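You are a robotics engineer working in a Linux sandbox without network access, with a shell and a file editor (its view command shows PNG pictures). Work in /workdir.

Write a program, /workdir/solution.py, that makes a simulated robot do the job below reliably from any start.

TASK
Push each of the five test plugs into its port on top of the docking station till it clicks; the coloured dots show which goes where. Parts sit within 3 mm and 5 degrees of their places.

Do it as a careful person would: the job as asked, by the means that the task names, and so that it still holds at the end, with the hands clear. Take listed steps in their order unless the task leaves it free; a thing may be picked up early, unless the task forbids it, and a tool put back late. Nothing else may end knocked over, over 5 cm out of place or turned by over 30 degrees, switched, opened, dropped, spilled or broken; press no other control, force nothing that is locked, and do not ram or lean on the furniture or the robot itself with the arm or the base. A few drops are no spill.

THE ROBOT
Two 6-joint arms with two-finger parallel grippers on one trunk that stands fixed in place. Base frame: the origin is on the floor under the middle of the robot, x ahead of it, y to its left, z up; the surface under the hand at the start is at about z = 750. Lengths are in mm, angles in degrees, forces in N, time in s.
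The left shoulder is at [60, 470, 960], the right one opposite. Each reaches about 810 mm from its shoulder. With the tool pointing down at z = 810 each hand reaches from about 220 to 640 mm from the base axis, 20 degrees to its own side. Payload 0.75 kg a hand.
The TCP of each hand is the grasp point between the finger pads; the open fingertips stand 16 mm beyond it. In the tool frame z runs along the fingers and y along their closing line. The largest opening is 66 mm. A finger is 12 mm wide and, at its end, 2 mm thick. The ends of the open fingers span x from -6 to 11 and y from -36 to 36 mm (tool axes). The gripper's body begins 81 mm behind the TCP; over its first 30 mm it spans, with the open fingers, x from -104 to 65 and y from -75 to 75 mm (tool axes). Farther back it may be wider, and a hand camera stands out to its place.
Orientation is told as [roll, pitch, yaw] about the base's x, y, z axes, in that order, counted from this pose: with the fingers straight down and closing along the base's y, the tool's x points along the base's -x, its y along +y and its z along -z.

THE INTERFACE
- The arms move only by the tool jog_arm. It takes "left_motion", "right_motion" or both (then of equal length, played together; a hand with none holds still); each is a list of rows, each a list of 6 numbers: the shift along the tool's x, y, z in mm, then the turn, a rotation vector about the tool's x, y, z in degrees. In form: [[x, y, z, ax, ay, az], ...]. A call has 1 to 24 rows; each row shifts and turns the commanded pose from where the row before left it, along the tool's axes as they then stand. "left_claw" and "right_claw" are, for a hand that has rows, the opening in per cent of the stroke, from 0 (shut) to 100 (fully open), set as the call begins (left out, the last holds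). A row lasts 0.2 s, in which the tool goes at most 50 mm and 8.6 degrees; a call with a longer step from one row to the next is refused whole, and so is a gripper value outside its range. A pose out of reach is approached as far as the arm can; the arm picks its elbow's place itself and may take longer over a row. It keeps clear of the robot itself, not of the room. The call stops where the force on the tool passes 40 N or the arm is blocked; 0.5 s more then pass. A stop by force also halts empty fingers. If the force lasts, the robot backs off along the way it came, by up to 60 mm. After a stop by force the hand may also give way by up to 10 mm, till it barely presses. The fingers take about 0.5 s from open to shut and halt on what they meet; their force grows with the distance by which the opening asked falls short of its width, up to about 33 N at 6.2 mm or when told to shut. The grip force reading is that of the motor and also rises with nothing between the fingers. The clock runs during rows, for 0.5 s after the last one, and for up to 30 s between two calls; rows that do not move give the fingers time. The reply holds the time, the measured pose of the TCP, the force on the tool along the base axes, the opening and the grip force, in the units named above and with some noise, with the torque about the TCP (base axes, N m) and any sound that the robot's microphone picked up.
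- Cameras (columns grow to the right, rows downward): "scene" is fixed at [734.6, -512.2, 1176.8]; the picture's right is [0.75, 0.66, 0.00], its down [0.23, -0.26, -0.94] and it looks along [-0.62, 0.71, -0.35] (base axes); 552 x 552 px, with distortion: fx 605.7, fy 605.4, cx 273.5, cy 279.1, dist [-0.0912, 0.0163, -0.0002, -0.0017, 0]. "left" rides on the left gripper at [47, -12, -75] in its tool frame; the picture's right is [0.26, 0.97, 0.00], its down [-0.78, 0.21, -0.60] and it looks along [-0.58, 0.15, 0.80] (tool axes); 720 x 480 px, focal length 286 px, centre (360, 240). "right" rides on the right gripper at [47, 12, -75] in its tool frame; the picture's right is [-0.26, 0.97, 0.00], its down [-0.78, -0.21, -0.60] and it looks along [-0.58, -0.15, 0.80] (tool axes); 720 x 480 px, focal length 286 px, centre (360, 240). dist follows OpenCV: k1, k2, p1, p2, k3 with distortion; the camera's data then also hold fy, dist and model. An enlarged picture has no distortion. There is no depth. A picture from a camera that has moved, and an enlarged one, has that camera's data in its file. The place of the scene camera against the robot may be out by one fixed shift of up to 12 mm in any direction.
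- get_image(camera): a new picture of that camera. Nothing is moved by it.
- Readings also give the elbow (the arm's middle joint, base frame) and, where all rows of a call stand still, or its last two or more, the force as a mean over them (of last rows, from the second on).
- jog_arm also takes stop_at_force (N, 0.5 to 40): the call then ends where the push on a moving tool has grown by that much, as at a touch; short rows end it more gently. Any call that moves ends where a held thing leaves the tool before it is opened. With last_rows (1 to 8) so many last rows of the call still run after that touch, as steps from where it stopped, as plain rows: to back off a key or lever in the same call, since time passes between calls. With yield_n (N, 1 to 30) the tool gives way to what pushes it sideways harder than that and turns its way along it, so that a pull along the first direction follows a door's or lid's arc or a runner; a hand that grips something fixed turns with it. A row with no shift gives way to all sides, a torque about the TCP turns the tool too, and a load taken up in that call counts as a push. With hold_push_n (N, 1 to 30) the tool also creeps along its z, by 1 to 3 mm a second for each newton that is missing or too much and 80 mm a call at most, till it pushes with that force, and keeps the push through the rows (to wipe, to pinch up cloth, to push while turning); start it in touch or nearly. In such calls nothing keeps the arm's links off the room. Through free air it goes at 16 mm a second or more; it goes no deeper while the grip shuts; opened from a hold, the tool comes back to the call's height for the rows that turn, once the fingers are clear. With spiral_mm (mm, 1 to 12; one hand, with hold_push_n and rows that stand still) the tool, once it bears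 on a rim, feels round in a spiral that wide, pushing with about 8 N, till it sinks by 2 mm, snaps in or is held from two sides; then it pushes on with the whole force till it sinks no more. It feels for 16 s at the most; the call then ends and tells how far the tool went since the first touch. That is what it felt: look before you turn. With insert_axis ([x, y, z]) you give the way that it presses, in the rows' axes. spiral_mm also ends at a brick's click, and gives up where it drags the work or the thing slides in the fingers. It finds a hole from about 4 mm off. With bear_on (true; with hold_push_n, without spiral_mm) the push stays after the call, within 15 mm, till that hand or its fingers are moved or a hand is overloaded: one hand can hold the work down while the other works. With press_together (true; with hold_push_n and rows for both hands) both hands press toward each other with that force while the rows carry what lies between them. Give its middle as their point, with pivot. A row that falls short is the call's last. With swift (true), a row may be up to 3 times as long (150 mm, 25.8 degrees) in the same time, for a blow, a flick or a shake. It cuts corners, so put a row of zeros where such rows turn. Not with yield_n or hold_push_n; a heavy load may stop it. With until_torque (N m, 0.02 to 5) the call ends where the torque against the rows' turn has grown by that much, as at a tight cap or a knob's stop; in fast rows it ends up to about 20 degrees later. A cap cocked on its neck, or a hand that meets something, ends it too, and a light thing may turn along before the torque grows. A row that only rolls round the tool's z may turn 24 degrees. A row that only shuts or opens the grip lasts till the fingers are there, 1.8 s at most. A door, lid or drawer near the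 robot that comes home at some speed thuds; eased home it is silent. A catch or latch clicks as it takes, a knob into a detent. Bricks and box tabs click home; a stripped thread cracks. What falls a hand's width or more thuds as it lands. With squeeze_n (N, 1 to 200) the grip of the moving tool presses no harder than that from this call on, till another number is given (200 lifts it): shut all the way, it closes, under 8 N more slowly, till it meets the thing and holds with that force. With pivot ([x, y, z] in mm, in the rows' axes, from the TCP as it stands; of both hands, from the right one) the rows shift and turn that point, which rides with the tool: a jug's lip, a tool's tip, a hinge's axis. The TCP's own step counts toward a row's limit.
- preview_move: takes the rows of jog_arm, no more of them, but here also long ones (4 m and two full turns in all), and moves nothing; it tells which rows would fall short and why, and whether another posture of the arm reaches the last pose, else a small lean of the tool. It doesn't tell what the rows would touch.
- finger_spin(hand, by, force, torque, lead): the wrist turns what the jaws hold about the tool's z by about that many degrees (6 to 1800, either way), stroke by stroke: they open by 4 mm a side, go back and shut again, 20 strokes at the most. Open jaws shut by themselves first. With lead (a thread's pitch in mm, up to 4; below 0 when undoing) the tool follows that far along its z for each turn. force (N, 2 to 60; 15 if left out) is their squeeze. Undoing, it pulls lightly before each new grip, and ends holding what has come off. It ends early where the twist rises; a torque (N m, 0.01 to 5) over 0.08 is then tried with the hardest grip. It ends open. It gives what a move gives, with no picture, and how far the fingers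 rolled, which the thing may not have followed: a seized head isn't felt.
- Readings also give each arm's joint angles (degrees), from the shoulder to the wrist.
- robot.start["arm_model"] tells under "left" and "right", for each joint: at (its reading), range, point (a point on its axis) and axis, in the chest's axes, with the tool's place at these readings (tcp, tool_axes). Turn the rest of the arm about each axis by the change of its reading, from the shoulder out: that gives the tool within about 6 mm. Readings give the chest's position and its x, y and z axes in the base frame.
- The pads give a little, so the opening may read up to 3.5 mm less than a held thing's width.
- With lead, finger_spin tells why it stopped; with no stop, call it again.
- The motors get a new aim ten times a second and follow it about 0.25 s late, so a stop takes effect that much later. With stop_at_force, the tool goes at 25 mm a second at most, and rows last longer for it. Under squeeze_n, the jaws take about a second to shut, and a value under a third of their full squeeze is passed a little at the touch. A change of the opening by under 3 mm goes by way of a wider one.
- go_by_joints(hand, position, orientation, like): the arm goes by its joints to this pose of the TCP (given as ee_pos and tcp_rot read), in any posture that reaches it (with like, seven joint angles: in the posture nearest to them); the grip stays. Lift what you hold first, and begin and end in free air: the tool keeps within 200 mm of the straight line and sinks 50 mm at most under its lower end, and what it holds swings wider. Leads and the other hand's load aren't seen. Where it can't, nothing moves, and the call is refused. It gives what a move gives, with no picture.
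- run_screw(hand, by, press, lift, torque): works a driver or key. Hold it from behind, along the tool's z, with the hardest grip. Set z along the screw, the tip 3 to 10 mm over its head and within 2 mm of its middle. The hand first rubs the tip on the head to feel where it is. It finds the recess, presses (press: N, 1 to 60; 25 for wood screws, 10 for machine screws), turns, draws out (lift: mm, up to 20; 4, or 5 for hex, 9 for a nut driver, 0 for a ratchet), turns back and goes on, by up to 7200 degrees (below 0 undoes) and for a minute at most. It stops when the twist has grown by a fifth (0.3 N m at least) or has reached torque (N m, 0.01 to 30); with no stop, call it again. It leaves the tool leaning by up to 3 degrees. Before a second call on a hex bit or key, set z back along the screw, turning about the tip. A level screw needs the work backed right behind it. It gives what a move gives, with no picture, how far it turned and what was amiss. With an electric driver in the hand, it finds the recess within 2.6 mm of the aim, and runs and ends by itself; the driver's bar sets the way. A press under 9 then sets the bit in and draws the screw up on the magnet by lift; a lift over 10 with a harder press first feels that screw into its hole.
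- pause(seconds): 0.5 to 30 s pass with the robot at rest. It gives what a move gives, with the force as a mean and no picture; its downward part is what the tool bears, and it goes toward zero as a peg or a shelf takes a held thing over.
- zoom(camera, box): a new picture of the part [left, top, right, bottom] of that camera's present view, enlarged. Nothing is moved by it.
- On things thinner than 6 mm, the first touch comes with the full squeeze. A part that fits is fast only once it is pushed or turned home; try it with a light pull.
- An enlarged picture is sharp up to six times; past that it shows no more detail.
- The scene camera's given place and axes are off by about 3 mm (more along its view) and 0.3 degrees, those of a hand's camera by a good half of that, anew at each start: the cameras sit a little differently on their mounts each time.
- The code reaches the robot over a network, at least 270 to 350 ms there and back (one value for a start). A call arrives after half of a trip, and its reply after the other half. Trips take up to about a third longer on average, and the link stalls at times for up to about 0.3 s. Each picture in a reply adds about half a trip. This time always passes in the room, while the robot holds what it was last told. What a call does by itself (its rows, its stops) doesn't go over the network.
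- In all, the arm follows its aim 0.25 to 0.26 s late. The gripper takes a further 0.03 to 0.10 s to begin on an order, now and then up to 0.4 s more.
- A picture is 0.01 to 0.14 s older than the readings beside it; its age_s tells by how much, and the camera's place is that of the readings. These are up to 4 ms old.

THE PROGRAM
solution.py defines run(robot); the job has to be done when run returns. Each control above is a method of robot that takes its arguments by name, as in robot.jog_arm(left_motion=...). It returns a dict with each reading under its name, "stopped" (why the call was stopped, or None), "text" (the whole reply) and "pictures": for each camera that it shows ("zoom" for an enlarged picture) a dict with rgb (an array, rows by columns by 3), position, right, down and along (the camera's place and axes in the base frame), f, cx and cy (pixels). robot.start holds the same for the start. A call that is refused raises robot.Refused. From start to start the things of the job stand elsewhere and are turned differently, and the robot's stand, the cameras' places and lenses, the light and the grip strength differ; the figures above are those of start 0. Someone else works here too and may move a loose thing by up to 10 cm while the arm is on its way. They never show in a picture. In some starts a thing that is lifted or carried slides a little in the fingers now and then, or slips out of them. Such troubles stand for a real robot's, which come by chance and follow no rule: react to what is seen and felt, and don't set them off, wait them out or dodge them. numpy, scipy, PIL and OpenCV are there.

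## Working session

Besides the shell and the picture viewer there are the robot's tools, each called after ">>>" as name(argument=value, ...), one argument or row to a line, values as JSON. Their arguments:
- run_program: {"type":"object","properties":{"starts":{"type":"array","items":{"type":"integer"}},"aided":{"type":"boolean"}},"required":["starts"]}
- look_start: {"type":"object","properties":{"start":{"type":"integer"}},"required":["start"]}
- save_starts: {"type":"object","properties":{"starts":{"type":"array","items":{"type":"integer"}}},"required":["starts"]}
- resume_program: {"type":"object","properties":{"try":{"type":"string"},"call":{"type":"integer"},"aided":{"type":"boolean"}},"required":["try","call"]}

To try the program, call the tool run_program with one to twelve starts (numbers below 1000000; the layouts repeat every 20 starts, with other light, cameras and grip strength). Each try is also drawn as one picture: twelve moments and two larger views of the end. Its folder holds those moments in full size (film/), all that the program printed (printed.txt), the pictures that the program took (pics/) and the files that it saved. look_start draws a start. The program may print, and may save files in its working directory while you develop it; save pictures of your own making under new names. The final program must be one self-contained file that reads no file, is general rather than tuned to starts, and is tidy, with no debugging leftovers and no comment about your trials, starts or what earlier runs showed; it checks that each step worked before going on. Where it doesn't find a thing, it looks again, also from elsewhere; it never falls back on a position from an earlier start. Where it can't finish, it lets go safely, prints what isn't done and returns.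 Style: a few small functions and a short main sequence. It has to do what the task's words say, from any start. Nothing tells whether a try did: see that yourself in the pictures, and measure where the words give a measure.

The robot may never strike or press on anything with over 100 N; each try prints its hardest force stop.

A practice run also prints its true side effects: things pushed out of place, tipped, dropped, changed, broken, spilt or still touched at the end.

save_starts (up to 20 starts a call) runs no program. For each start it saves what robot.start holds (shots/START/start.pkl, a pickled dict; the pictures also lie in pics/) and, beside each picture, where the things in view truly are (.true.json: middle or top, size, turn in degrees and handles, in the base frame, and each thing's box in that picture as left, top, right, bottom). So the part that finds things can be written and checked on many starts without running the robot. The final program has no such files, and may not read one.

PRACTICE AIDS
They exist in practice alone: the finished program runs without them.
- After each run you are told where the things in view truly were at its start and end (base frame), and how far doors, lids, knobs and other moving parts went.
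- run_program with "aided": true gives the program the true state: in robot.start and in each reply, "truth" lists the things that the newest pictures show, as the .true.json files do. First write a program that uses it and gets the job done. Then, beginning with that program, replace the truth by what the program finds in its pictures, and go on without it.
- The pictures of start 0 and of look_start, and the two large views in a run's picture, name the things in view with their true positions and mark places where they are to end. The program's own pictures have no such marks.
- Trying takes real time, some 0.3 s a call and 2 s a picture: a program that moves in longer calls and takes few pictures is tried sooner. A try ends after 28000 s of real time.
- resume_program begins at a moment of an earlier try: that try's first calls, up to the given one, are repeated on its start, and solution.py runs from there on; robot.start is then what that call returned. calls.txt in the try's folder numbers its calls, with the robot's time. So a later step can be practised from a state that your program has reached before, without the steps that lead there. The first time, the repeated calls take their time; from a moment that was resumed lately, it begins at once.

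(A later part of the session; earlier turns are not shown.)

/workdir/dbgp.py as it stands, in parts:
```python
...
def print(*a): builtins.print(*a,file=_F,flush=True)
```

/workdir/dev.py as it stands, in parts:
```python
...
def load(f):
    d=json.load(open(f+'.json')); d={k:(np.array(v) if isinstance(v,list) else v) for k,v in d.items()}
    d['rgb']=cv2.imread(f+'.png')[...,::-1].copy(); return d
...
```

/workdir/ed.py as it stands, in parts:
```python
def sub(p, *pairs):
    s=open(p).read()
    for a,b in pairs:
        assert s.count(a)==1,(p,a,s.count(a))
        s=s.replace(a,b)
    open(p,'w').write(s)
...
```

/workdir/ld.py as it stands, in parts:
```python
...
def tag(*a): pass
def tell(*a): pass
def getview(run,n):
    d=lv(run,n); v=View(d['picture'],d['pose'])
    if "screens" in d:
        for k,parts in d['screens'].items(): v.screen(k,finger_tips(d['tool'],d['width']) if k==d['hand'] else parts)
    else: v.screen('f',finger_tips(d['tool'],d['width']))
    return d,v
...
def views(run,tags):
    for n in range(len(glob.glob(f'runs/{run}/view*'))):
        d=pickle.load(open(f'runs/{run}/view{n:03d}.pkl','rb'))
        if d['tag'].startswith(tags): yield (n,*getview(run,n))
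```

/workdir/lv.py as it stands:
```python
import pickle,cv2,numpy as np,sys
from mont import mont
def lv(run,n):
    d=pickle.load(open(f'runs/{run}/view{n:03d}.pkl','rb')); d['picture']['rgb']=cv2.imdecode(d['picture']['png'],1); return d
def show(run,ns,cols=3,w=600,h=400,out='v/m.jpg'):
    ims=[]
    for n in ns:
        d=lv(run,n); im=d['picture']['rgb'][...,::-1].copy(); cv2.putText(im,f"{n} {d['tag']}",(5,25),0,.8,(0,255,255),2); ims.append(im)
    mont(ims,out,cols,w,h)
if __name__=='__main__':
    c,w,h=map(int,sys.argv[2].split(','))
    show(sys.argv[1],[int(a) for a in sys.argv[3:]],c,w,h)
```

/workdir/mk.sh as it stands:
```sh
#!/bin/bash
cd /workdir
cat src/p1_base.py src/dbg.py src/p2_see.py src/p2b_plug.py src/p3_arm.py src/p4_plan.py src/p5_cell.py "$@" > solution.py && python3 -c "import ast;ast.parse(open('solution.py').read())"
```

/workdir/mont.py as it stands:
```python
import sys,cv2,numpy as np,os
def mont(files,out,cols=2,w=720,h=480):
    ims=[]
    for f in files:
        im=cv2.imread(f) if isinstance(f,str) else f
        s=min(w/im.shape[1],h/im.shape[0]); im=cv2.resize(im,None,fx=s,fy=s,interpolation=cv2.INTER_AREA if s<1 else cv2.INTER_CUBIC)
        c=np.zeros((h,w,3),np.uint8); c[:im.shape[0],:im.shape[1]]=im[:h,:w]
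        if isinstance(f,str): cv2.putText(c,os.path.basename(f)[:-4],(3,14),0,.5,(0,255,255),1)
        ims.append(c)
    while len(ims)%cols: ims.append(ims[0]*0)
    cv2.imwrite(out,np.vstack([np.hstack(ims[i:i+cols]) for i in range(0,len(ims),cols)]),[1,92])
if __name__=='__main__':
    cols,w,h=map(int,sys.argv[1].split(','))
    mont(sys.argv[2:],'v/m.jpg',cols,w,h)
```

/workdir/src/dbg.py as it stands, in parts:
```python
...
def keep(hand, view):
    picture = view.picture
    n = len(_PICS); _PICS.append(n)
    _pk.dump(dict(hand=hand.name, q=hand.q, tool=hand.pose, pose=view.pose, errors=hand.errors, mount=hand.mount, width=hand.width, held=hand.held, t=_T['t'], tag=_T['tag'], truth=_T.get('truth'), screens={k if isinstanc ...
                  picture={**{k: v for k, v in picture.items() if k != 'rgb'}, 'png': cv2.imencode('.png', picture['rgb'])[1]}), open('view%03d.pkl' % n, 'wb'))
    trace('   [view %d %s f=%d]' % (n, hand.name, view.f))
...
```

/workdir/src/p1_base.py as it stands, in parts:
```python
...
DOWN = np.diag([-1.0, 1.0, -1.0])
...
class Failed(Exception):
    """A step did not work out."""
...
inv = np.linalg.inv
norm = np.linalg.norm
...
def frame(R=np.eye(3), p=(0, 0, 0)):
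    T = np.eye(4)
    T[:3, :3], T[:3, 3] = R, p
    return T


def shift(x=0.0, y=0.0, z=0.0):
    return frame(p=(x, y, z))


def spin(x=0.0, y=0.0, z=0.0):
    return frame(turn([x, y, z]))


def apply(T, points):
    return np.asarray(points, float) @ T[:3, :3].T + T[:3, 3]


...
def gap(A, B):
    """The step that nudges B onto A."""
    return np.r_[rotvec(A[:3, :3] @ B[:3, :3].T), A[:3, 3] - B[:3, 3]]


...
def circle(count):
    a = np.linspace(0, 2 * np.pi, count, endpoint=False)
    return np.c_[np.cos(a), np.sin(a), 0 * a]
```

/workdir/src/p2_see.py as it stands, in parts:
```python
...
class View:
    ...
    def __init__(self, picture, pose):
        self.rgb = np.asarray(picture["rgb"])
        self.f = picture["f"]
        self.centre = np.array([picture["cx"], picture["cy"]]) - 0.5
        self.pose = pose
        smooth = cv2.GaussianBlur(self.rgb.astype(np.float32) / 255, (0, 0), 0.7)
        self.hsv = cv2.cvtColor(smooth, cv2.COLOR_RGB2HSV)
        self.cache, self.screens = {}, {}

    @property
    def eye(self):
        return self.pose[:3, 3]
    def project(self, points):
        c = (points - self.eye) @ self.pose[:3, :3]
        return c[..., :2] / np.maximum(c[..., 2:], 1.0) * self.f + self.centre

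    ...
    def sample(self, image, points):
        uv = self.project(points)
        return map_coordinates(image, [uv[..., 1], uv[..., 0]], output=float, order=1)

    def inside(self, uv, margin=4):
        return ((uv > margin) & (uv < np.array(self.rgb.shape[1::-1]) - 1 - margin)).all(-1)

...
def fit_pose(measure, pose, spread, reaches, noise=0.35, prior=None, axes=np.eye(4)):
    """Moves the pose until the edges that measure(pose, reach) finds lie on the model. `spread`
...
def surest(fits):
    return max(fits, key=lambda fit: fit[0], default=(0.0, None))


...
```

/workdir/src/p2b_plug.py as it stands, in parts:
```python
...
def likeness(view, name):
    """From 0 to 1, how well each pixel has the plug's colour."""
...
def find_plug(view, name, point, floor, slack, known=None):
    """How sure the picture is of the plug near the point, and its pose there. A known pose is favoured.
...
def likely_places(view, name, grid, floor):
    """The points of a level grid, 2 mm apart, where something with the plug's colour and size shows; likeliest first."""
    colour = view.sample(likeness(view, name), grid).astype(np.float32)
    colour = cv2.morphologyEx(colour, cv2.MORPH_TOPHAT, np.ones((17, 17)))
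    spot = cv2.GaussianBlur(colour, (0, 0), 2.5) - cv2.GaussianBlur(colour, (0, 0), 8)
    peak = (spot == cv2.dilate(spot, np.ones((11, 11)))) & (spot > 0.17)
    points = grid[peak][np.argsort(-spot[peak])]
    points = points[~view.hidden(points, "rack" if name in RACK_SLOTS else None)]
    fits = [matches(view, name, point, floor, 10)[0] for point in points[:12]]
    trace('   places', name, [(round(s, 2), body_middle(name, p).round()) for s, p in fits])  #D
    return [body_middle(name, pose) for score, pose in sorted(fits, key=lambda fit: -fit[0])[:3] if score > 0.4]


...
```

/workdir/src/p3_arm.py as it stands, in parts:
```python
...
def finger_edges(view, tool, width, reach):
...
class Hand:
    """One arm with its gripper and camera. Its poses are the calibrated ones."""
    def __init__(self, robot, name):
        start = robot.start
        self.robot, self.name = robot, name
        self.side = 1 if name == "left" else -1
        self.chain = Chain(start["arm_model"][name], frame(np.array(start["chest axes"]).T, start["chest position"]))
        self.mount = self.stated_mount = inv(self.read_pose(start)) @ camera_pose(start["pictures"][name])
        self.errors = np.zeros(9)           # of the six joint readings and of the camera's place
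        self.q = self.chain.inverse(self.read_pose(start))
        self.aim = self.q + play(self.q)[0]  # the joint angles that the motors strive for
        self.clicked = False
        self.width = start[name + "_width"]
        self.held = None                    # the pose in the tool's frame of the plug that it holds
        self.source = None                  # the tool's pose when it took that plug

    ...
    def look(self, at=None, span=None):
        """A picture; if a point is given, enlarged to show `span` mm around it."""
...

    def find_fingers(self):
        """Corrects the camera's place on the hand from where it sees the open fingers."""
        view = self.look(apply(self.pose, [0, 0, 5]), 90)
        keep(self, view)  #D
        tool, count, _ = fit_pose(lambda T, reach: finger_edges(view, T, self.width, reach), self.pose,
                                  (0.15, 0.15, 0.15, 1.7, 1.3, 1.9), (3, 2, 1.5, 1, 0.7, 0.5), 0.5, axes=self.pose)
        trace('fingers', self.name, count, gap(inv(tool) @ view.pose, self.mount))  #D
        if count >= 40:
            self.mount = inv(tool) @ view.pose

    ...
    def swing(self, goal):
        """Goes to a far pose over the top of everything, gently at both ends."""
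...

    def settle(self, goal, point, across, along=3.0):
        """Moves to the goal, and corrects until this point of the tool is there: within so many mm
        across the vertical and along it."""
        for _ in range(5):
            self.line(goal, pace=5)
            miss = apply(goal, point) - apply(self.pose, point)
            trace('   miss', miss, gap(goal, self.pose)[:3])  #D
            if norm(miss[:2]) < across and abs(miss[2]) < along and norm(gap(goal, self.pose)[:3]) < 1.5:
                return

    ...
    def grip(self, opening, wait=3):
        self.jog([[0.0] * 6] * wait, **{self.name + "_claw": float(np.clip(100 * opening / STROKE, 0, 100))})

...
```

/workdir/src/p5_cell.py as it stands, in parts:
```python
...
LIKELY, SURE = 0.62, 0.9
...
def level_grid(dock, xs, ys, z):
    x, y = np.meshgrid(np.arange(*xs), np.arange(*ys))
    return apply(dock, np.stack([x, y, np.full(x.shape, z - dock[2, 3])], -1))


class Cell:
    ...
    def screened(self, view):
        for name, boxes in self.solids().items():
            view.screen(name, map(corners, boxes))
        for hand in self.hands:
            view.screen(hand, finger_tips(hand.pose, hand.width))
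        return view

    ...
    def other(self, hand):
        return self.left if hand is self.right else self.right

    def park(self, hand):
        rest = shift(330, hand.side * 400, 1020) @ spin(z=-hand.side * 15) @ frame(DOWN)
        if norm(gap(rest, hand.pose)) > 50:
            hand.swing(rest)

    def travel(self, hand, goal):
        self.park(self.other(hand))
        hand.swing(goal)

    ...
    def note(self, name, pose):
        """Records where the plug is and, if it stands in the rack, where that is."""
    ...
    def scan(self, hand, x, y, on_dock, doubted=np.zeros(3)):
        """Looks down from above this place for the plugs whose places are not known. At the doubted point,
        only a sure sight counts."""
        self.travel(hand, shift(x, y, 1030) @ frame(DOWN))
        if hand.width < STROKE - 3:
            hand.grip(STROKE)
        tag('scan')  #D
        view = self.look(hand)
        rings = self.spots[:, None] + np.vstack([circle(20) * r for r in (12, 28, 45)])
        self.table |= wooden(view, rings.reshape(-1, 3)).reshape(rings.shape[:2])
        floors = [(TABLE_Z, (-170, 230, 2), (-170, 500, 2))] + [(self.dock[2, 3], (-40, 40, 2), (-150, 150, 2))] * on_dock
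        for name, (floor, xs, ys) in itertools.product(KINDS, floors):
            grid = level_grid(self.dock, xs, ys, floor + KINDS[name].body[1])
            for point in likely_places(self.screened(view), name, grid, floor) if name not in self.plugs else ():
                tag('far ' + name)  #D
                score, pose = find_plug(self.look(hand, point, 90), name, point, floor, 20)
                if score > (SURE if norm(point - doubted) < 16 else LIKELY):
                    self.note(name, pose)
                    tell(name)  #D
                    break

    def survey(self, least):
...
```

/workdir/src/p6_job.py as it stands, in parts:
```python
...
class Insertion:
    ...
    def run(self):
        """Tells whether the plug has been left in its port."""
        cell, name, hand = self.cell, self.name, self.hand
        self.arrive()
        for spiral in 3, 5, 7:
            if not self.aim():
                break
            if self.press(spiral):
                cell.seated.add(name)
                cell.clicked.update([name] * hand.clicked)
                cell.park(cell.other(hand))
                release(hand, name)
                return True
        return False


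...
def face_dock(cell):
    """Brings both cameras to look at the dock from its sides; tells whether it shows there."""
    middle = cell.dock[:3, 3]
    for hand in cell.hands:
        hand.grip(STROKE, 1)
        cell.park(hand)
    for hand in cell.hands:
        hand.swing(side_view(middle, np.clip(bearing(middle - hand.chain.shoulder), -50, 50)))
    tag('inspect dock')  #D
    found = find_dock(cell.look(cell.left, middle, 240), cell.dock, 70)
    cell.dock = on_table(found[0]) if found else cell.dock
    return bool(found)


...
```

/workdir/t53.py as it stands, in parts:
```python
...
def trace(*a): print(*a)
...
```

View /workdir/v/m.jpg

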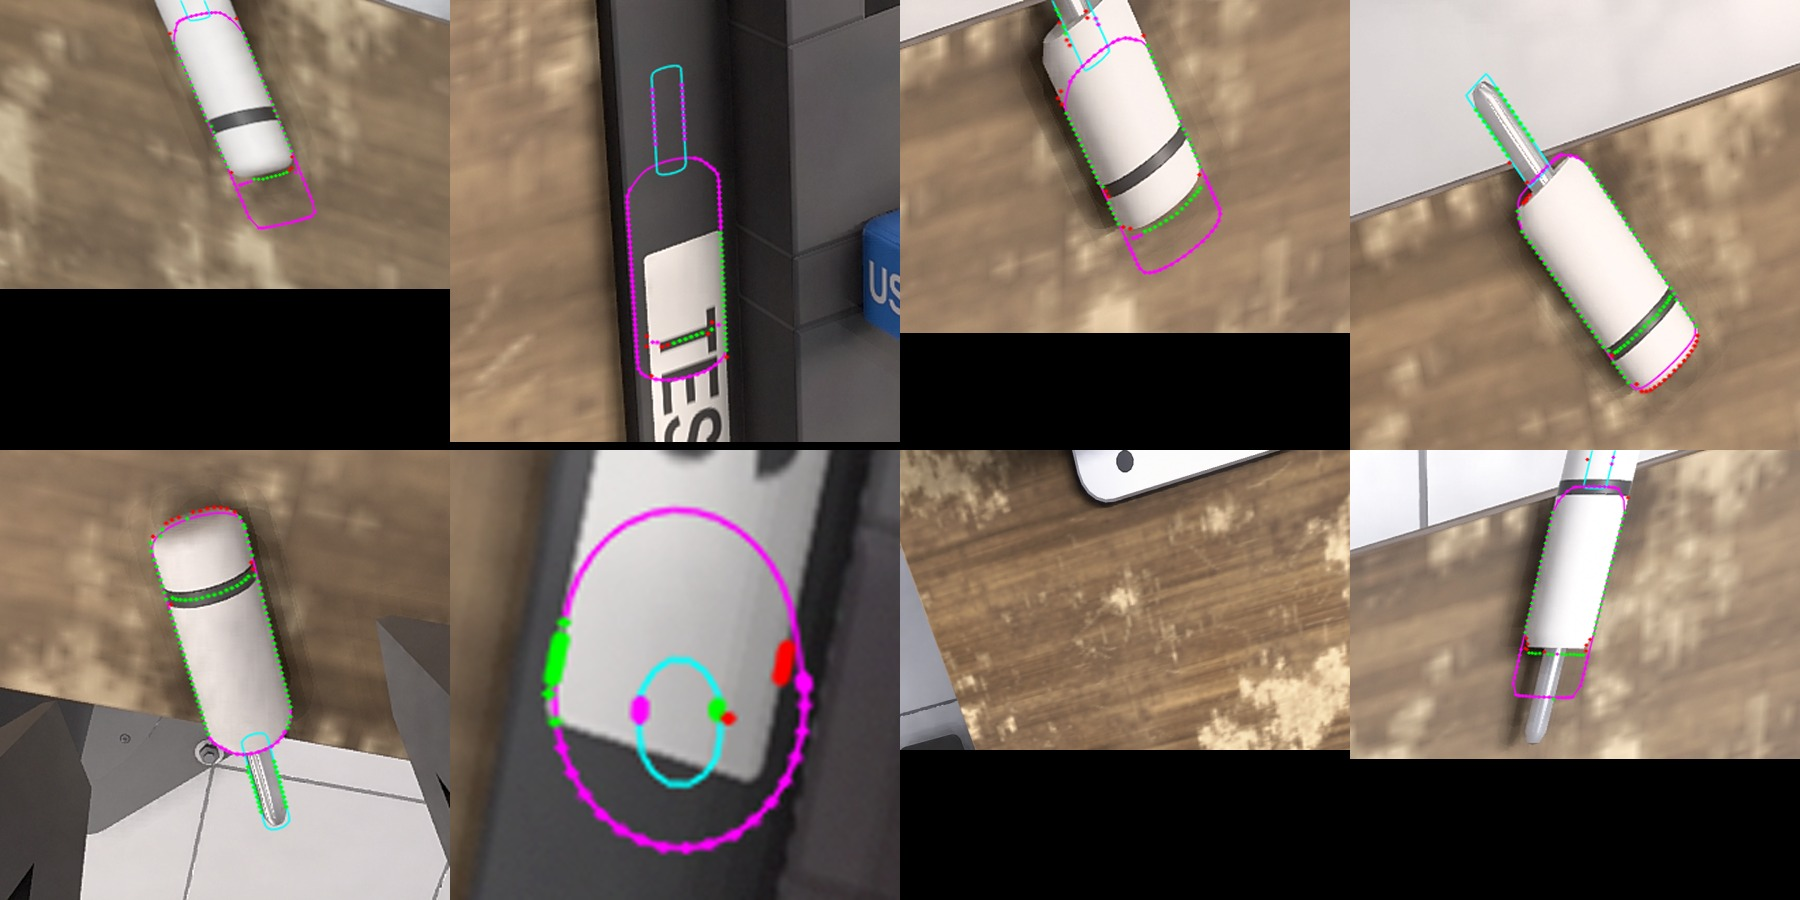

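```bash
cd /workdir; grep -E "places white" runs/020_start3052/dbg.txt | sed -n 4p | sed 's/array//g; s/  */ /g'; grep -E "places white" runs/020_start1047/dbg.txt | sed 's/array//g; s/  */ /g' | grep -o -E "^ [0-9.]+|\(0\.[0-9]+, \(\[ ?2[789][0-9]\., -[2345][0-9]\., 756\.\]" | tr '\n' ' '; echo; grep -E "calibrated|^ *[0-9.]+ dock|fingers" runs/020_start1048/dbg.txt | cut -c1-260; python3 - <<'E'
import pickle,numpy as np
s=pickle.load(open('shots/0/start.pkl','rb')); print(np.array(s['arm_model']['left']['range']))
E
```

```text
 107.1 places white [(0.48, ([ 645., -206., 756.])), (0.41, ([ 403., -360., 756.])), (0.33, ([ 292., -362., 756.])), (0.46, ([ 645., -258., 756.])), (0.5, ([ 377., -113., 756.])), (0.5, ([ 369., -266., 764.])), (0.68, ([405., 4., 756.])), (0.49, ([264., -79., 756.])), (0.31, ([ 591., -358., 756.])), (0.29, ([ 623., -357., 756.])), (0.38, ([ 513., -362., 756.])), (0.33, ([ 355., -360., 756.]))]
 53.2  70.1  92.1  103.4  123.7  123.7  139.9  139.9  149.2  149.2  162.0  162.0  179.0 (0.66, ([281., -35., 756.] 
   0.0 fingers left 61 [ 0.42  0.08 -0.68  4.21 -2.63 -7.25]
   0.0 fingers right 68 [ 0.    0.02 -0.03 -1.07  1.38  0.27]
  10.2 dock right [-3.48  1.71  0.12  2.07  3.68 -0.95]
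  10.2 calibrated [array([0., 0., 0., 0., 0., 0., 0., 0., 0.]), array([-0.  ,  0.22, -0.42,  1.35, -3.32, -0.01,  0.  , -0.  ,  0.01])] [418.67 -90.84 836.07] [0.   0.   1.24] cost 1.0 1
  16.1 dock right [-0.29 -0.51 -0.38  1.41 -1.31 -0.57]
  16.1 calibrated [array([0., 0., 0., 0., 0., 0., 0., 0., 0.]), array([-0.01,  0.48, -0.89,  1.04, -3.17,  1.62, -0.08,  0.03,  0.  ])] [421.24 -91.06 836.  ] [ 0.    0.   -0.38] cost 1.71 2
  23.3 dock right [ 0.01  0.23 -0.01  1.05  0.41  0.29]
  23.3 calibrated [array([0., 0., 0., 0., 0., 0., 0., 0., 0.]), array([-0.  ,  0.27, -0.52,  1.01, -3.38,  1.41, -0.15, -0.12,  0.02])] [421.07 -91.79 836.02] [ 0.    0.   -0.18] cost 2.37 3
  37.1 dock left [ 4.15 -3.33 -4.19 -9.36  4.83 -3.51]
  37.1 calibrated [array([-2.21,  0.17,  0.07,  4.46, -1.76,  1.68, -0.01,  0.02,  0.  ]), array([-0.06,  0.19, -0.41,  1.01, -3.4 ,  1.38, -0.16, -0.12,  0.02])] [421.1  -92.47 836.08] [ 0.   0.  -0.2] cost 4.83 4
  42.9 dock left [ 0.45  0.12  0.01 -0.9   3.98 -3.07]
  42.9 calibrated [array([-2.04,  1.19, -2.02,  4.26, -0.91,  1.88, -0.31,  0.37,  0.06]), array([-0.43,  0.06, -0.23,  1.05, -3.46,  1.08, -0.19, -0.11,  0.03])] [423.   -95.23 836.15] [ 0.    0.   -0.28] cost 13.72 5
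  49.9 dock left [ 0.11 -0.26  0.17  0.93 -2.65  1.84]
  49.9 calibrated [array([-2.15,  0.86, -1.28,  4.48, -1.28,  1.54, -0.71,  0.56,  0.11]), array([-0.39,  0.11, -0.31,  1.03, -3.43,  1.23, -0.17, -0.12,  0.02])] [422.98 -94.79 836.17] [ 0.    0.   -0.38] cost 18.82 6
[[-175.  175.]
 [-104.   70.]
 [   0.    0.]
 [   2.  178.]
 [-175.  175.]
 [-105.  126.]
 [-175.  175.]]
```

```bash
cd /workdir; grep -h -E "fingers (left|right)" runs/01[6-9]*/dbg.txt runs/020*/dbg.txt | awk '{print $3,$4,$(NF-2),$(NF-1),$NF}' | tr -d '[]' | awk '{printf "%s%s(%.1f,%.1f,%.1f) ", substr($1,1,1),$2,$3,$4,$5}'; cat > t62.py <<'E'
exec(open('ld.py').read())
import sys
ims=[]
for a in sys.argv[1:]:
    run,n=a.split(':'); d,v=getview(run,int(n))
    tool,count,_=fit_pose(lambda T, reach: finger_edges(v, T, d['width'], reach), d['tool'],(0.15, 0.15, 0.15, 1.7, 1.3, 1.9), (3, 2, 1.5, 1, 0.7, 0.5), 0.5, axes=d['tool'])
    print(count,gap(inv(tool)@v.pose,d['mount']))
    im=(255*(v.rgb[...,::-1]/255)**.7).astype(np.uint8).copy()
    for T,c in ((d['tool'],(255,0,255)),(tool,(0,255,0))):
        e=finger_edges(v,T,d['width'],1)
        for p in v.project(e.points): cv2.circle(im,tuple(np.round(p*16).astype(int)),20,c,-1,cv2.LINE_AA,4)
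    ims.append(im)
mont(ims,'v/m.jpg',2,720,480)
E
python3 t62.py 020_start1048:0 020_start1048:1
```

```text
l76(-0.2,1.4,-0.5) r63(1.2,1.6,1.2) l83(1.3,-0.1,0.0) r77(-0.4,-1.3,2.0) l76(-0.2,1.4,-0.5) r63(1.2,1.6,1.2) l64(-2.3,0.4,2.8) r81(3.2,-1.7,-1.6) l72(1.3,-0.2,-1.1) r80(-1.9,-1.8,0.9) l76(0.8,0.6,-0.5) r63(-0.6,-0.7,0.6) l76(0.6,-1.2,-1.3) r68(0.3,0.4,0.0) l76(1.1,-0.9,-0.5) r68(0.7,-0.2,-1.3) l84(2.0,-0.3,0.8) r76(3.8,-1.5,-1.8) l84(-0.9,2.0,2.4) r54(2.0,2.7,-0.1) l72(4.2,0.5,-3.5) r61(1.2,1.5,0.0) l81(-0.9,1.6,1.7) r59(0.8,1.7,0.8) l81(1.4,1.1,-2.8) r69(-0.9,-0.6,-0.4) l77(-0.0,0.8,0.1) r77(2.1,0.5,0.2) l83(-0.8,-2.9,-0.7) r76(-2.1,0.3,-1.0) l67(-0.5,0.5,-0.1) r72(-1.3,-0.0,1.2) l80(3.2,1.6,-1.6) r65(2.4,1.0,1.4) l82(0.7,-1.0,0.8) r84(3.0,0.2,0.7) l75(0.2,-0.2,-1.4) r80(1.4,-2.2,-1.6) l81(-2.3,-0.5,1.9) r61(1.6,0.6,-2.1) l68(1.9,1.0,0.4) r78(-0.1,-2.5,2.5) l75(-0.6,1.4,-1.0) r78(3.4,0.9,0.3) l61(4.2,-2.6,-7.2) r68(-1.1,1.4,0.3) l79(0.1,1.6,-0.2) r81(1.8,1.9,-0.7) l67(0.5,-0.6,-4.2) r77(-2.1,-2.6,3.5) l77(-0.7,-0.6,1.6) r66(0.5,-1.5,1.8) l64(0.8,2.8,0.0) r78(1.3,0.8,0.8) l84(-0.1,-0.9,0.0) r75(-1.4,-0.8,0.2) l82(1.0,2.2,-1.9) r73(1.2,3.8,0.0) l67(1.4,0.7,-0.1) r64(2.8,1.6,-1.5) l79(0.9,3.3,0.0) r74(1.1,-0.3,-1.3) 61 [ 0.42  0.08 -0.68  4.21 -2.63 -7.25]
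68 [ 0.    0.02 -0.03 -1.07  1.38  0.27]
```

View /workdir/v/m.jpg

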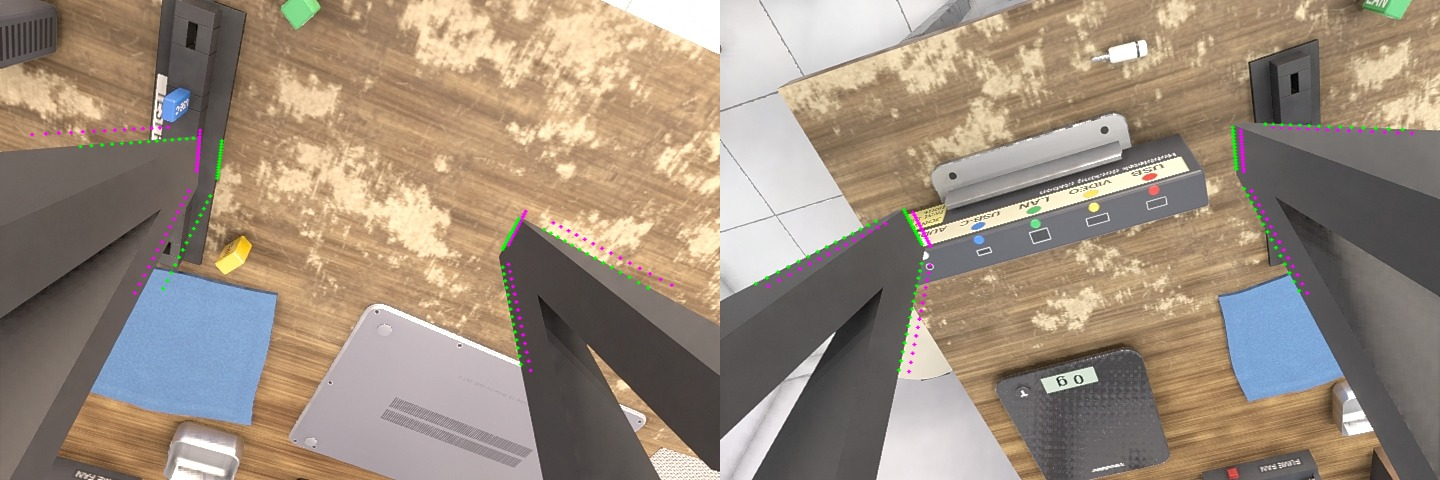

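```bash
cd /workdir; cat > t63.py <<'E'
exec(open('ld.py').read())
ims=[]
for run,n in (('020_start3052',25),('020_start1047',21)):
    if run.endswith('1047'):
        for n,d,v in views(run,('scan',)):
            if v.inside(v.project(np.array([289,-36,755.])),25): break
    d,v=getview(run,n); print(n)
    grid=level_grid(d['dock'],(-170,230,2),(-170,500,2),761)
    colour = v.sample(likeness(v, 'white'), grid).astype(np.float32)
    c2 = cv2.morphologyEx(colour, cv2.MORPH_TOPHAT, np.ones((17, 17)))
    spot = cv2.GaussianBlur(c2, (0, 0), 2.5) - cv2.GaussianBlur(c2, (0, 0), 8)
    peak = (spot == cv2.dilate(spot, np.ones((11, 11)))) & (spot > 0.17)
    print(np.c_[grid[peak],spot[peak]][np.argsort(-spot[peak])][:24,[0,1,3]].round(2).tolist())
    ims+=[cv2.cvtColor((np.clip(x,0,1)*255).astype(np.uint8),cv2.COLOR_GRAY2BGR) for x in (colour,c2,spot*2)]
mont(ims,'v/m.jpg',6,250,420)
E
python3 t63.py
```

```text
25
[[636.16, -208.71, 0.57], [406.15, -361.75, 0.55], [282.16, -363.39, 0.54], [636.74, -252.71, 0.54], [372.92, -116.17, 0.52], [372.92, -268.18, 0.51], [399.39, 0.19, 0.5], [262.56, -89.62, 0.49], [580.14, -359.46, 0.48], [628.13, -358.83, 0.45], [508.14, -360.41, 0.44], [356.16, -362.41, 0.44], [259.32, -147.67, 0.44], [290.98, -121.25, 0.44], [423.47, -309.52, 0.39], [546.14, -359.91, 0.38], [450.52, -85.15, 0.33], [240.17, -363.94, 0.3], [450.83, -261.16, 0.29], [451.33, -147.14, 0.28], [456.07, -203.08, 0.23], [420.84, -261.55, 0.23], [370.39, -228.21, 0.2], [369.95, -194.22, 0.2]]
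25
[[370.66, -171.12, 0.56], [281.72, -264.23, 0.55], [511.71, -266.54, 0.54], [450.71, -165.92, 0.53], [455.83, -53.97, 0.52], [633.18, -119.75, 0.51], [372.16, -21.13, 0.51], [456.42, 4.03, 0.5], [579.7, -267.22, 0.49], [268.83, 45.91, 0.48], [262.53, 15.97, 0.48], [403.71, -265.46, 0.48], [457.27, -109.98, 0.48], [367.42, 104.93, 0.48], [343.72, -264.85, 0.47], [371.71, -265.13, 0.47], [632.96, -141.75, 0.47], [449.16, 278.12, 0.44], [284.0, -36.24, 0.44], [429.42, 104.31, 0.41], [266.02, -34.06, 0.39], [409.84, -53.51, 0.37], [410.52, 14.49, 0.37], [444.74, 236.16, 0.36]]
```

View /workdir/v/m.jpg

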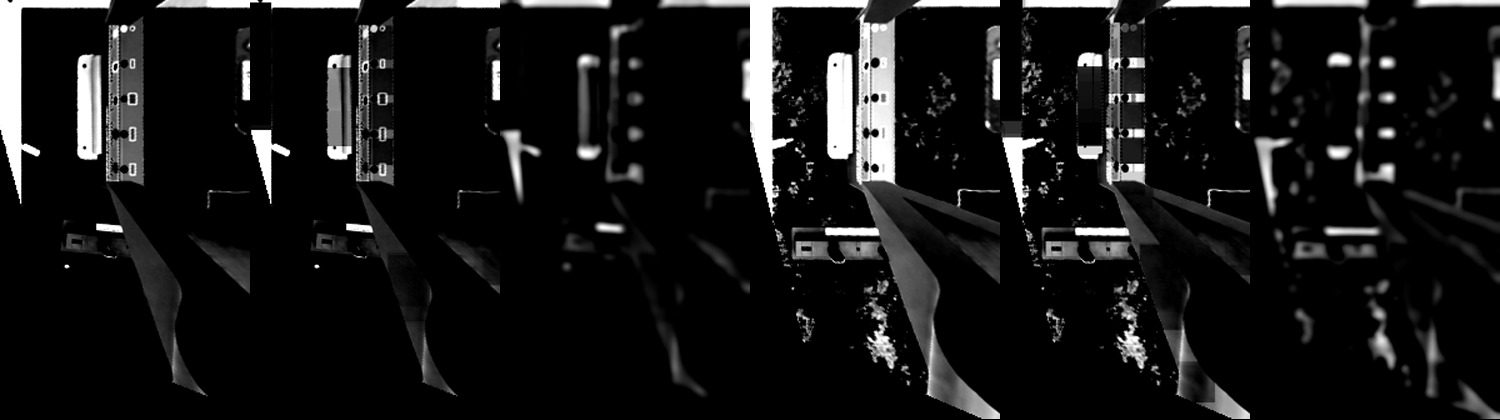

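```bash
cd /workdir; python3 - <<'E'
from ed import sub
sub('src/p2_see.py',("""        self.rgb = np.asarray(picture["rgb"])
        self.f = picture["f"]
        self.centre = np.array([picture["cx"], picture["cy"]]) - 0.5
        self.pose = pose
        smooth = cv2.GaussianBlur(self.rgb.astype(np.float32) / 255, (0, 0), 0.7)
        self.hsv = cv2.cvtColor(smooth, cv2.COLOR_RGB2HSV)
        self.cache, self.screens = {}, {}
""","""        self.rgb = np.asarray(picture["rgb"])
        self.f = picture["f"]
        self.centre = np.array([picture["cx"], picture["cy"]]) - 0.5
        self.pose = pose
        self.cache, self.screens = {}, {}

    @functools.cached_property
    def hsv(self):
        return cv2.cvtColor(cv2.GaussianBlur(self.rgb.astype(np.float32) / 255, (0, 0), 0.7), cv2.COLOR_RGB2HSV)
"""))
sub('src/p3_arm.py',('''    def find_fingers(self):
        """Corrects the camera's place on the hand from where it sees the open fingers."""
        view = self.look(apply(self.pose, [0, 0, 5]), 90)
        keep(self, view)  #D
''','''    def find_fingers(self, elsewhere):
        """Corrects the camera's place on the hand from where it sees the open fingers. They stand out against
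        the brighter of two backgrounds: that here and that at another pose."""
        first = self.look(apply(self.pose, [0, 0, 5]), 90)
        self.swing(elsewhere)
        view = self.look(apply(self.pose, [0, 0, 5]), 90)
        view.rgb = np.maximum(view.rgb, first.rgb)
        view.picture = {**view.picture, 'rgb': view.rgb}; keep(self, view)  #D
'''),
("""        self.clicked = False
        self.width = start""","""        self.rest = shift(330, self.side * 400, 1020) @ spin(z=-self.side * 15) @ frame(DOWN)
        self.clicked = False
        self.width = start"""),
("""    def settle(self, goal""","""    def park(self):
        if norm(gap(self.rest, self.pose)) > 50:
            self.swing(self.rest)

    def settle(self, goal"""))
sub('src/p3_arm.py',("def find_fingers(self, elsewhere):","def find_fingers(self):"),("that here and that at another pose.","that where they are and that where they rest."),("        self.swing(elsewhere)\n","        self.park()\n"))
sub('src/p5_cell.py',("""    def park(self, hand):
        rest = shift(330, hand.side * 400, 1020) @ spin(z=-hand.side * 15) @ frame(DOWN)
        if norm(gap(rest, hand.pose)) > 50:
            hand.swing(rest)

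""",""),("self.park(self.other(hand))","self.other(hand).park()"),
("""        self.travel(hand, shift(x, y, 1030) @ frame(DOWN))
""","""        self.travel(hand, shift(x, y, 1030) @ spin(y=15 * (x < self.dock[0, 3] - 50)) @ frame(DOWN))
"""),
("""            for point in likely_places(self.screened(view), name, grid, floor) if name not in self.plugs else ():
                tag('far ' + name)  #D
                score, pose = find_plug(self.look(hand, point, 90), name, point, floor, 20)
                if score > (SURE if norm(point - doubted) < 16 else LIKELY):
                    self.note(name, pose)
                    tell(name)  #D
                    break
""","""            sights = []
            for point in likely_places(self.screened(view), name, grid, floor) if name not in self.plugs else ():
                if surest(sights)[0] < SURE:
                    tag('far ' + name)  #D
                    score, pose = find_plug(self.look(hand, point, 90), name, point, floor, 20)
                    sights += [(score, pose)] * int(score > (SURE if norm(point - doubted) < 16 else LIKELY))
            if sights:
                self.note(name, surest(sights)[1])
                tell(name)  #D
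"""))
sub('src/p2b_plug.py',("for point in points[:12]]","for point in points[:30]]"),("key=lambda fit: -fit[0])[:3] if score > 0.4]","key=lambda fit: -fit[0])[:5] if score > 0.4]"))
s=open('src/p6_job.py').read()
s=s.replace("cell.park(cell.other(hand))","cell.other(hand).park()").replace("cell.park(hand)","hand.park()")
open('src/p6_job.py','w').write(s)
E
grep -n "park" src/*.py; cat > t64.py <<'E'
exec(open('ld.py').read())
for run,n in (('020_start3052',25),('020_start1047',25)):
    d,v=getview(run,n); t0=time.time()
    grid=level_grid(d['dock'],(-170,230,2),(-170,500,2),761)
    print(np.round(likely_places(v,'white',grid,750)).tolist(),time.time()-t0)
E
python3 t64.py
```

```text
src/p3_arm.py:154:        self.park()
src/p3_arm.py:236:    def park(self):
src/p5_cell.py:92:        self.other(hand).park()
src/p6_job.py:217:                cell.other(hand).park()
src/p6_job.py:246:    cell.other(hand).park()
src/p6_job.py:262:        hand.park()
src/p6_job.py:360:            hand.park()
[[286.0, -124.0, 756.0], [405.0, 4.0, 756.0], [377.0, -113.0, 756.0], [369.0, -266.0, 764.0], [264.0, -79.0, 756.0]] 1.924164056777954
[[373.0, 107.0, 756.0], [287.0, -38.0, 764.0], [378.0, -17.0, 756.0], [645.0, -116.0, 756.0], [366.0, -171.0, 764.0]] 2.8357694149017334
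```

```bash
cd /workdir; cat > src/e_slip.py <<'E'


import random as _r
_steer = Hand.steer
_S = {}
def steer(self, aims):
    aims = list(aims)
    if 'rng' not in _S:
        _S['rng'] = _r.Random(int(self.robot.start['pictures']['left']['rgb'].sum())); _S['left'] = 2
    if self.held is not None and _S['left'] and len(aims) >= 6 and _T['tag'].startswith(('held', 'between')) and _S['rng'].random() < 0.13:
        _S['left'] -= 1
        _steer(self, aims[:_S['rng'].randrange(2, len(aims))])
        trace('FAILED drop test at', self.pose[:3, 3])
        self.grip(self.width + 8, 3); self.grip(0, 3)
        raise Failed('the held thing left the tool')
    _steer(self, aims)
Hand.steer = steer
E
./mk.sh src/p6_job.py src/e_slip.py
```

```text
(no output)
```

>>> run_program(
  starts=[1048,3052,1047,7000,7005,7011],
  aided=true,
)

```text
start 1048: the program ran to its end; ended at 834 s after 400 calls; force stops 0; side effects: none; picture: runs/021_start1048/film.png
truly, at the start (base frame, mm): red usb test plug middle [499.0, 121.0, 784.0], turned 2.0 degrees; yellow video test plug middle [524.0, 176.0, 768.0], turned 144.0 degrees; green network test plug middle [340.0, 178.0, 771.0], turned -33.0 degrees; blue charging test plug middle [419.0, 119.0, 783.0], turned 2.0 degrees; white audio test plug middle [324.0, -5.0, 755.0], turned 176.0 degrees; test plug rack middle [459.0, 120.0, 761.0], turned 2.0 degrees; docking station middle [410.0, -95.0, 797.0], turned -90.0 degrees; microfibre cloth middle [663.0, 138.0, 753.0]
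truly, at the end (base frame, mm): red usb test plug middle [409.0, -9.0, 849.0], turned -90.0 degrees; yellow video test plug middle [410.0, -53.0, 846.0], turned 90.0 degrees; green network test plug middle [410.0, -97.0, 845.0], turned -90.0 degrees; blue charging test plug middle [410.0, -140.0, 847.0], turned -91.0 degrees; white audio test plug middle [410.0, -185.0, 843.0], turned 81.0 degrees; docking station middle [410.0, -97.0, 797.0], turned -90.0 degrees; test plug rack middle [459.0, 120.0, 761.0], turned 2.0 degrees; laptop bottom cover middle [660.0, 443.0, 752.0], turned -95.0 degrees
truly, parts that move: kitchen scale tare button slides from 0 (shut) to 2 (open) mm: -0 at the start, -0 to -0 on the way, -0 at the end; fume fan switch slides from 0 (shut) to 12 (open) mm: 0 at the start, 0 to 0 on the way, 0 at the end
The green plug: the held thing left the tool.
The green plug: the held thing left the tool.
All five plugs clicked home.

start 3052: the program ran to its end; ended at 1087 s after 498 calls; force stops 0; side effects: none; picture: runs/021_start3052/film.png
truly, at the start (base frame, mm): red usb test plug middle [479.0, 27.0, 784.0], turned 6.0 degrees; yellow video test plug middle [330.0, 55.0, 760.0], turned 3.0 degrees; green network test plug middle [476.0, 109.0, 771.0], turned 30.0 degrees; blue charging test plug middle [399.0, 19.0, 783.0], turned 6.0 degrees; white audio test plug middle [284.0, -129.0, 755.0], turned 116.0 degrees; docking station middle [410.0, -195.0, 797.0], turned -90.0 degrees; test plug rack middle [439.0, 23.0, 761.0], turned 6.0 degrees; kitchen scale tare button middle [634.0, -290.0, 769.0], slid to -0.0 (shut 0.0, open 2.0); microfibre cloth middle [663.0, 38.0, 753.0]; kitchen scale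 middle [720.0, -235.0, 759.0], turned -90.0 degrees
truly, at the end (base frame, mm): red usb test plug middle [410.0, -109.0, 849.0], turned -92.0 degrees; yellow video test plug middle [410.0, -153.0, 846.0], turned -91.0 degrees; green network test plug middle [410.0, -197.0, 845.0], turned 89.0 degrees; blue charging test plug middle [410.0, -241.0, 848.0], turned 90.0 degrees; white audio test plug middle [409.0, -285.0, 843.0], turned 122.0 degrees; docking station middle [410.0, -197.0, 797.0], turned -90.0 degrees; kitchen scale tare button middle [634.0, -290.0, 769.0], slid to -0.0 (shut 0.0, open 2.0); laptop bottom cover middle [660.0, 343.0, 752.0], turned -95.0 degrees
truly, parts that move: kitchen scale tare button slides from 0 (shut) to 2 (open) mm: -0 at the start, -0 to -0 on the way, -0 at the end; drives drawer slides from 0 (shut) to 380 (open) mm: 0 at the start, 0 to 0 on the way, 0 at the end; fume fan switch slides from 0 (shut) to 12 (open) mm: 0 at the start, 0 to 0 on the way, 0 at the end; fume fan rotor turns from 0 (shut) to 360 (open) degrees: -0 at the start, -0 to -0 on the way, -0 at the end
The green plug: the held thing left the tool.
All five plugs clicked home.

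start 1047: the program ran to its end; ended at 928 s after 443 calls; force stops 1, the hardest at 40 N; side effects: none; picture: runs/021_start1047/film.png
truly, at the start (base frame, mm): red usb test plug middle [447.0, 129.0, 784.0], turned 0.0 degrees; yellow video test plug middle [394.0, 183.0, 768.0], turned -167.0 degrees; green network test plug middle [392.0, 67.0, 771.0], turned -168.0 degrees; blue charging test plug middle [367.0, 128.0, 783.0], turned 0.0 degrees; white audio test plug middle [289.0, -36.0, 755.0], turned -106.0 degrees; docking station middle [410.0, -95.0, 797.0], turned -90.0 degrees; test plug rack middle [407.0, 128.0, 761.0], turned 0.0 degrees; kitchen scale tare button middle [634.0, -190.0, 769.0], slid to -0.0 (shut 0.0, open 2.0)
truly, at the end (base frame, mm): red usb test plug middle [409.0, -7.0, 849.0], turned -90.0 degrees; yellow video test plug middle [410.0, -50.0, 846.0], turned -91.0 degrees; green network test plug middle [410.0, -95.0, 845.0], turned 90.0 degrees; blue charging test plug middle [410.0, -139.0, 847.0], turned -90.0 degrees; white audio test plug middle [410.0, -183.0, 843.0], turned 50.0 degrees; test plug rack middle [407.0, 129.0, 761.0], turned 1.0 degrees; docking station middle [410.0, -95.0, 797.0], turned -90.0 degrees; laptop bottom cover middle [660.0, 443.0, 752.0], turned -95.0 degrees; kitchen scale tare button middle [634.0, -190.0, 769.0], slid to -0.0 (shut 0.0, open 2.0)
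truly, parts that move: kitchen scale tare button slides from 0 (shut) to 2 (open) mm: -0 at the start, -0 to -0 on the way, -0 at the end; fume fan switch slides from 0 (shut) to 12 (open) mm: 0 at the start, 0 to 0 on the way, 0 at the end
The green plug: the held thing left the tool.
The green plug: the held thing left the tool.
All five plugs clicked home.

start 7000: the program ran to its end; ended at 854 s after 395 calls; force stops 0; side effects: none; picture: runs/021_start7000/film.png
truly, at the start (base frame, mm): red usb test plug middle [421.0, 27.0, 784.0], turned 1.0 degrees; yellow video test plug middle [241.0, 34.0, 768.0], turned -62.0 degrees; green network test plug middle [481.0, 89.0, 771.0], turned 102.0 degrees; blue charging test plug middle [341.0, 27.0, 783.0], turned 1.0 degrees; white audio test plug middle [331.0, 192.0, 755.0], turned 160.0 degrees; docking station middle [360.0, -145.0, 797.0], turned -90.0 degrees; test plug rack middle [381.0, 27.0, 761.0], turned 1.0 degrees; kitchen scale tare button middle [584.0, -240.0, 769.0], slid to -0.0 (shut 0.0, open 2.0); microfibre cloth middle [613.0, 88.0, 753.0]; kitchen scale middle [670.0, -185.0, 759.0], turned -90.0 degrees
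truly, at the end (base frame, mm): red usb test plug middle [361.0, -58.0, 849.0], turned 89.0 degrees; yellow video test plug middle [360.0, -102.0, 846.0], turned -91.0 degrees; green network test plug middle [360.0, -145.0, 845.0], turned 90.0 degrees; blue charging test plug middle [360.0, -190.0, 847.0], turned 89.0 degrees; white audio test plug middle [359.0, -234.0, 843.0], turned 94.0 degrees; docking station middle [360.0, -146.0, 797.0], turned -90.0 degrees; laptop bottom cover middle [610.0, 393.0, 752.0], turned -95.0 degrees; kitchen scale tare button middle [584.0, -240.0, 769.0], slid to -0.0 (shut 0.0, open 2.0)
truly, parts that move: kitchen scale tare button slides from 0 (shut) to 2 (open) mm: -0 at the start, -0 to -0 on the way, -0 at the end; fume fan rotor turns from 0 (shut) to 360 (open) degrees: -0 at the start, -0 to -0 on the way, -0 at the end; fume fan switch slides from 0 (shut) to 12 (open) mm: 0 at the start, 0 to 0 on the way, 0 at the end
The green plug: the held thing left the tool.
The red plug: the held thing left the tool.
The red plug: it has slid in the fingers.
All five plugs clicked home.

start 7005: the program ran to its end; ended at 873 s after 394 calls; force stops 0; side effects: none; picture: runs/021_start7005/film.png
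truly, at the start (base frame, mm): red usb test plug middle [404.0, 142.0, 784.0], turned -1.0 degrees; yellow video test plug middle [347.0, 198.0, 768.0], turned -152.0 degrees; green network test plug middle [430.0, 292.0, 771.0], turned -30.0 degrees; blue charging test plug middle [324.0, 144.0, 783.0], turned -1.0 degrees; white audio test plug middle [381.0, 271.0, 755.0], turned 166.0 degrees; docking station middle [360.0, -45.0, 797.0], turned -90.0 degrees; test plug rack middle [364.0, 143.0, 761.0], turned -1.0 degrees; laptop bottom cover middle [610.0, 493.0, 752.0], turned -95.0 degrees; kitchen scale tare button middle [584.0, -140.0, 769.0], slid to -0.0 (shut 0.0, open 2.0)
truly, at the end (base frame, mm): red usb test plug middle [360.0, 43.0, 849.0], turned -89.0 degrees; yellow video test plug middle [360.0, -1.0, 846.0], turned 90.0 degrees; green network test plug middle [360.0, -45.0, 845.0], turned 90.0 degrees; blue charging test plug middle [360.0, -90.0, 847.0], turned -89.0 degrees; white audio test plug middle [360.0, -134.0, 843.0], turned -4.0 degrees; test plug rack middle [364.0, 140.0, 761.0], turned -1.0 degrees; laptop bottom cover middle [610.0, 493.0, 752.0], turned -95.0 degrees; docking station middle [360.0, -46.0, 797.0], turned -90.0 degrees; microfibre cloth middle [613.0, 188.0, 753.0]
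truly, parts that move: kitchen scale tare button slides from 0 (shut) to 2 (open) mm: -0 at the start, -0 to -0 on the way, -0 at the end; fume fan switch slides from 0 (shut) to 12 (open) mm: 0 at the start, 0 to 0 on the way, 0 at the end; fume fan rotor turns from 0 (shut) to 360 (open) degrees: -0 at the start, -0 to -0 on the way, -0 at the end
The red plug: the held thing left the tool.
The red plug: it has slid in the fingers.
The blue plug: the held thing left the tool.
The blue plug: it did not show where it had been.
The blue plug: it lies otherwise than it seemed.
The blue plug: it did not show where it had been.
All five plugs clicked home.

start 7011: the program ran to its end; ended at 802 s after 371 calls; force stops 0; side effects: none; picture: runs/021_start7011/film.png
truly, at the start (base frame, mm): red usb test plug middle [534.0, 83.0, 784.0], turned -5.0 degrees; yellow video test plug middle [346.0, 92.0, 768.0], turned -82.0 degrees; green network test plug middle [439.0, 180.0, 771.0], turned -134.0 degrees; blue charging test plug middle [455.0, 90.0, 783.0], turned -5.0 degrees; white audio test plug middle [533.0, 199.0, 755.0], turned -89.0 degrees; docking station middle [460.0, -95.0, 797.0], turned -90.0 degrees; test plug rack middle [494.0, 86.0, 761.0], turned -5.0 degrees
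truly, at the end (base frame, mm): red usb test plug middle [460.0, -8.0, 849.0], turned -90.0 degrees; yellow video test plug middle [460.0, -52.0, 846.0], turned -90.0 degrees; green network test plug middle [460.0, -95.0, 845.0], turned 91.0 degrees; blue charging test plug middle [460.0, -139.0, 848.0], turned 90.0 degrees; white audio test plug middle [460.0, -183.0, 843.0], turned 30.0 degrees; docking station middle [460.0, -95.0, 797.0], turned -90.0 degrees; test plug rack middle [495.0, 85.0, 761.0], turned -5.0 degrees
truly, parts that move: kitchen scale tare button slides from 0 (shut) to 2 (open) mm: -0 at the start, -0 to -0 on the way, -0 at the end; fume fan switch slides from 0 (shut) to 12 (open) mm: 0 at the start, 0 to 0 on the way, 0 at the end; fume fan rotor turns from 0 (shut) to 360 (open) degrees: -0 at the start, -0 to -0 on the way, -0 at the end
The green plug: the held thing left the tool.
The green plug: the held thing left the tool.
The white plug: it did not show where it had been.
All five plugs clicked home.
```

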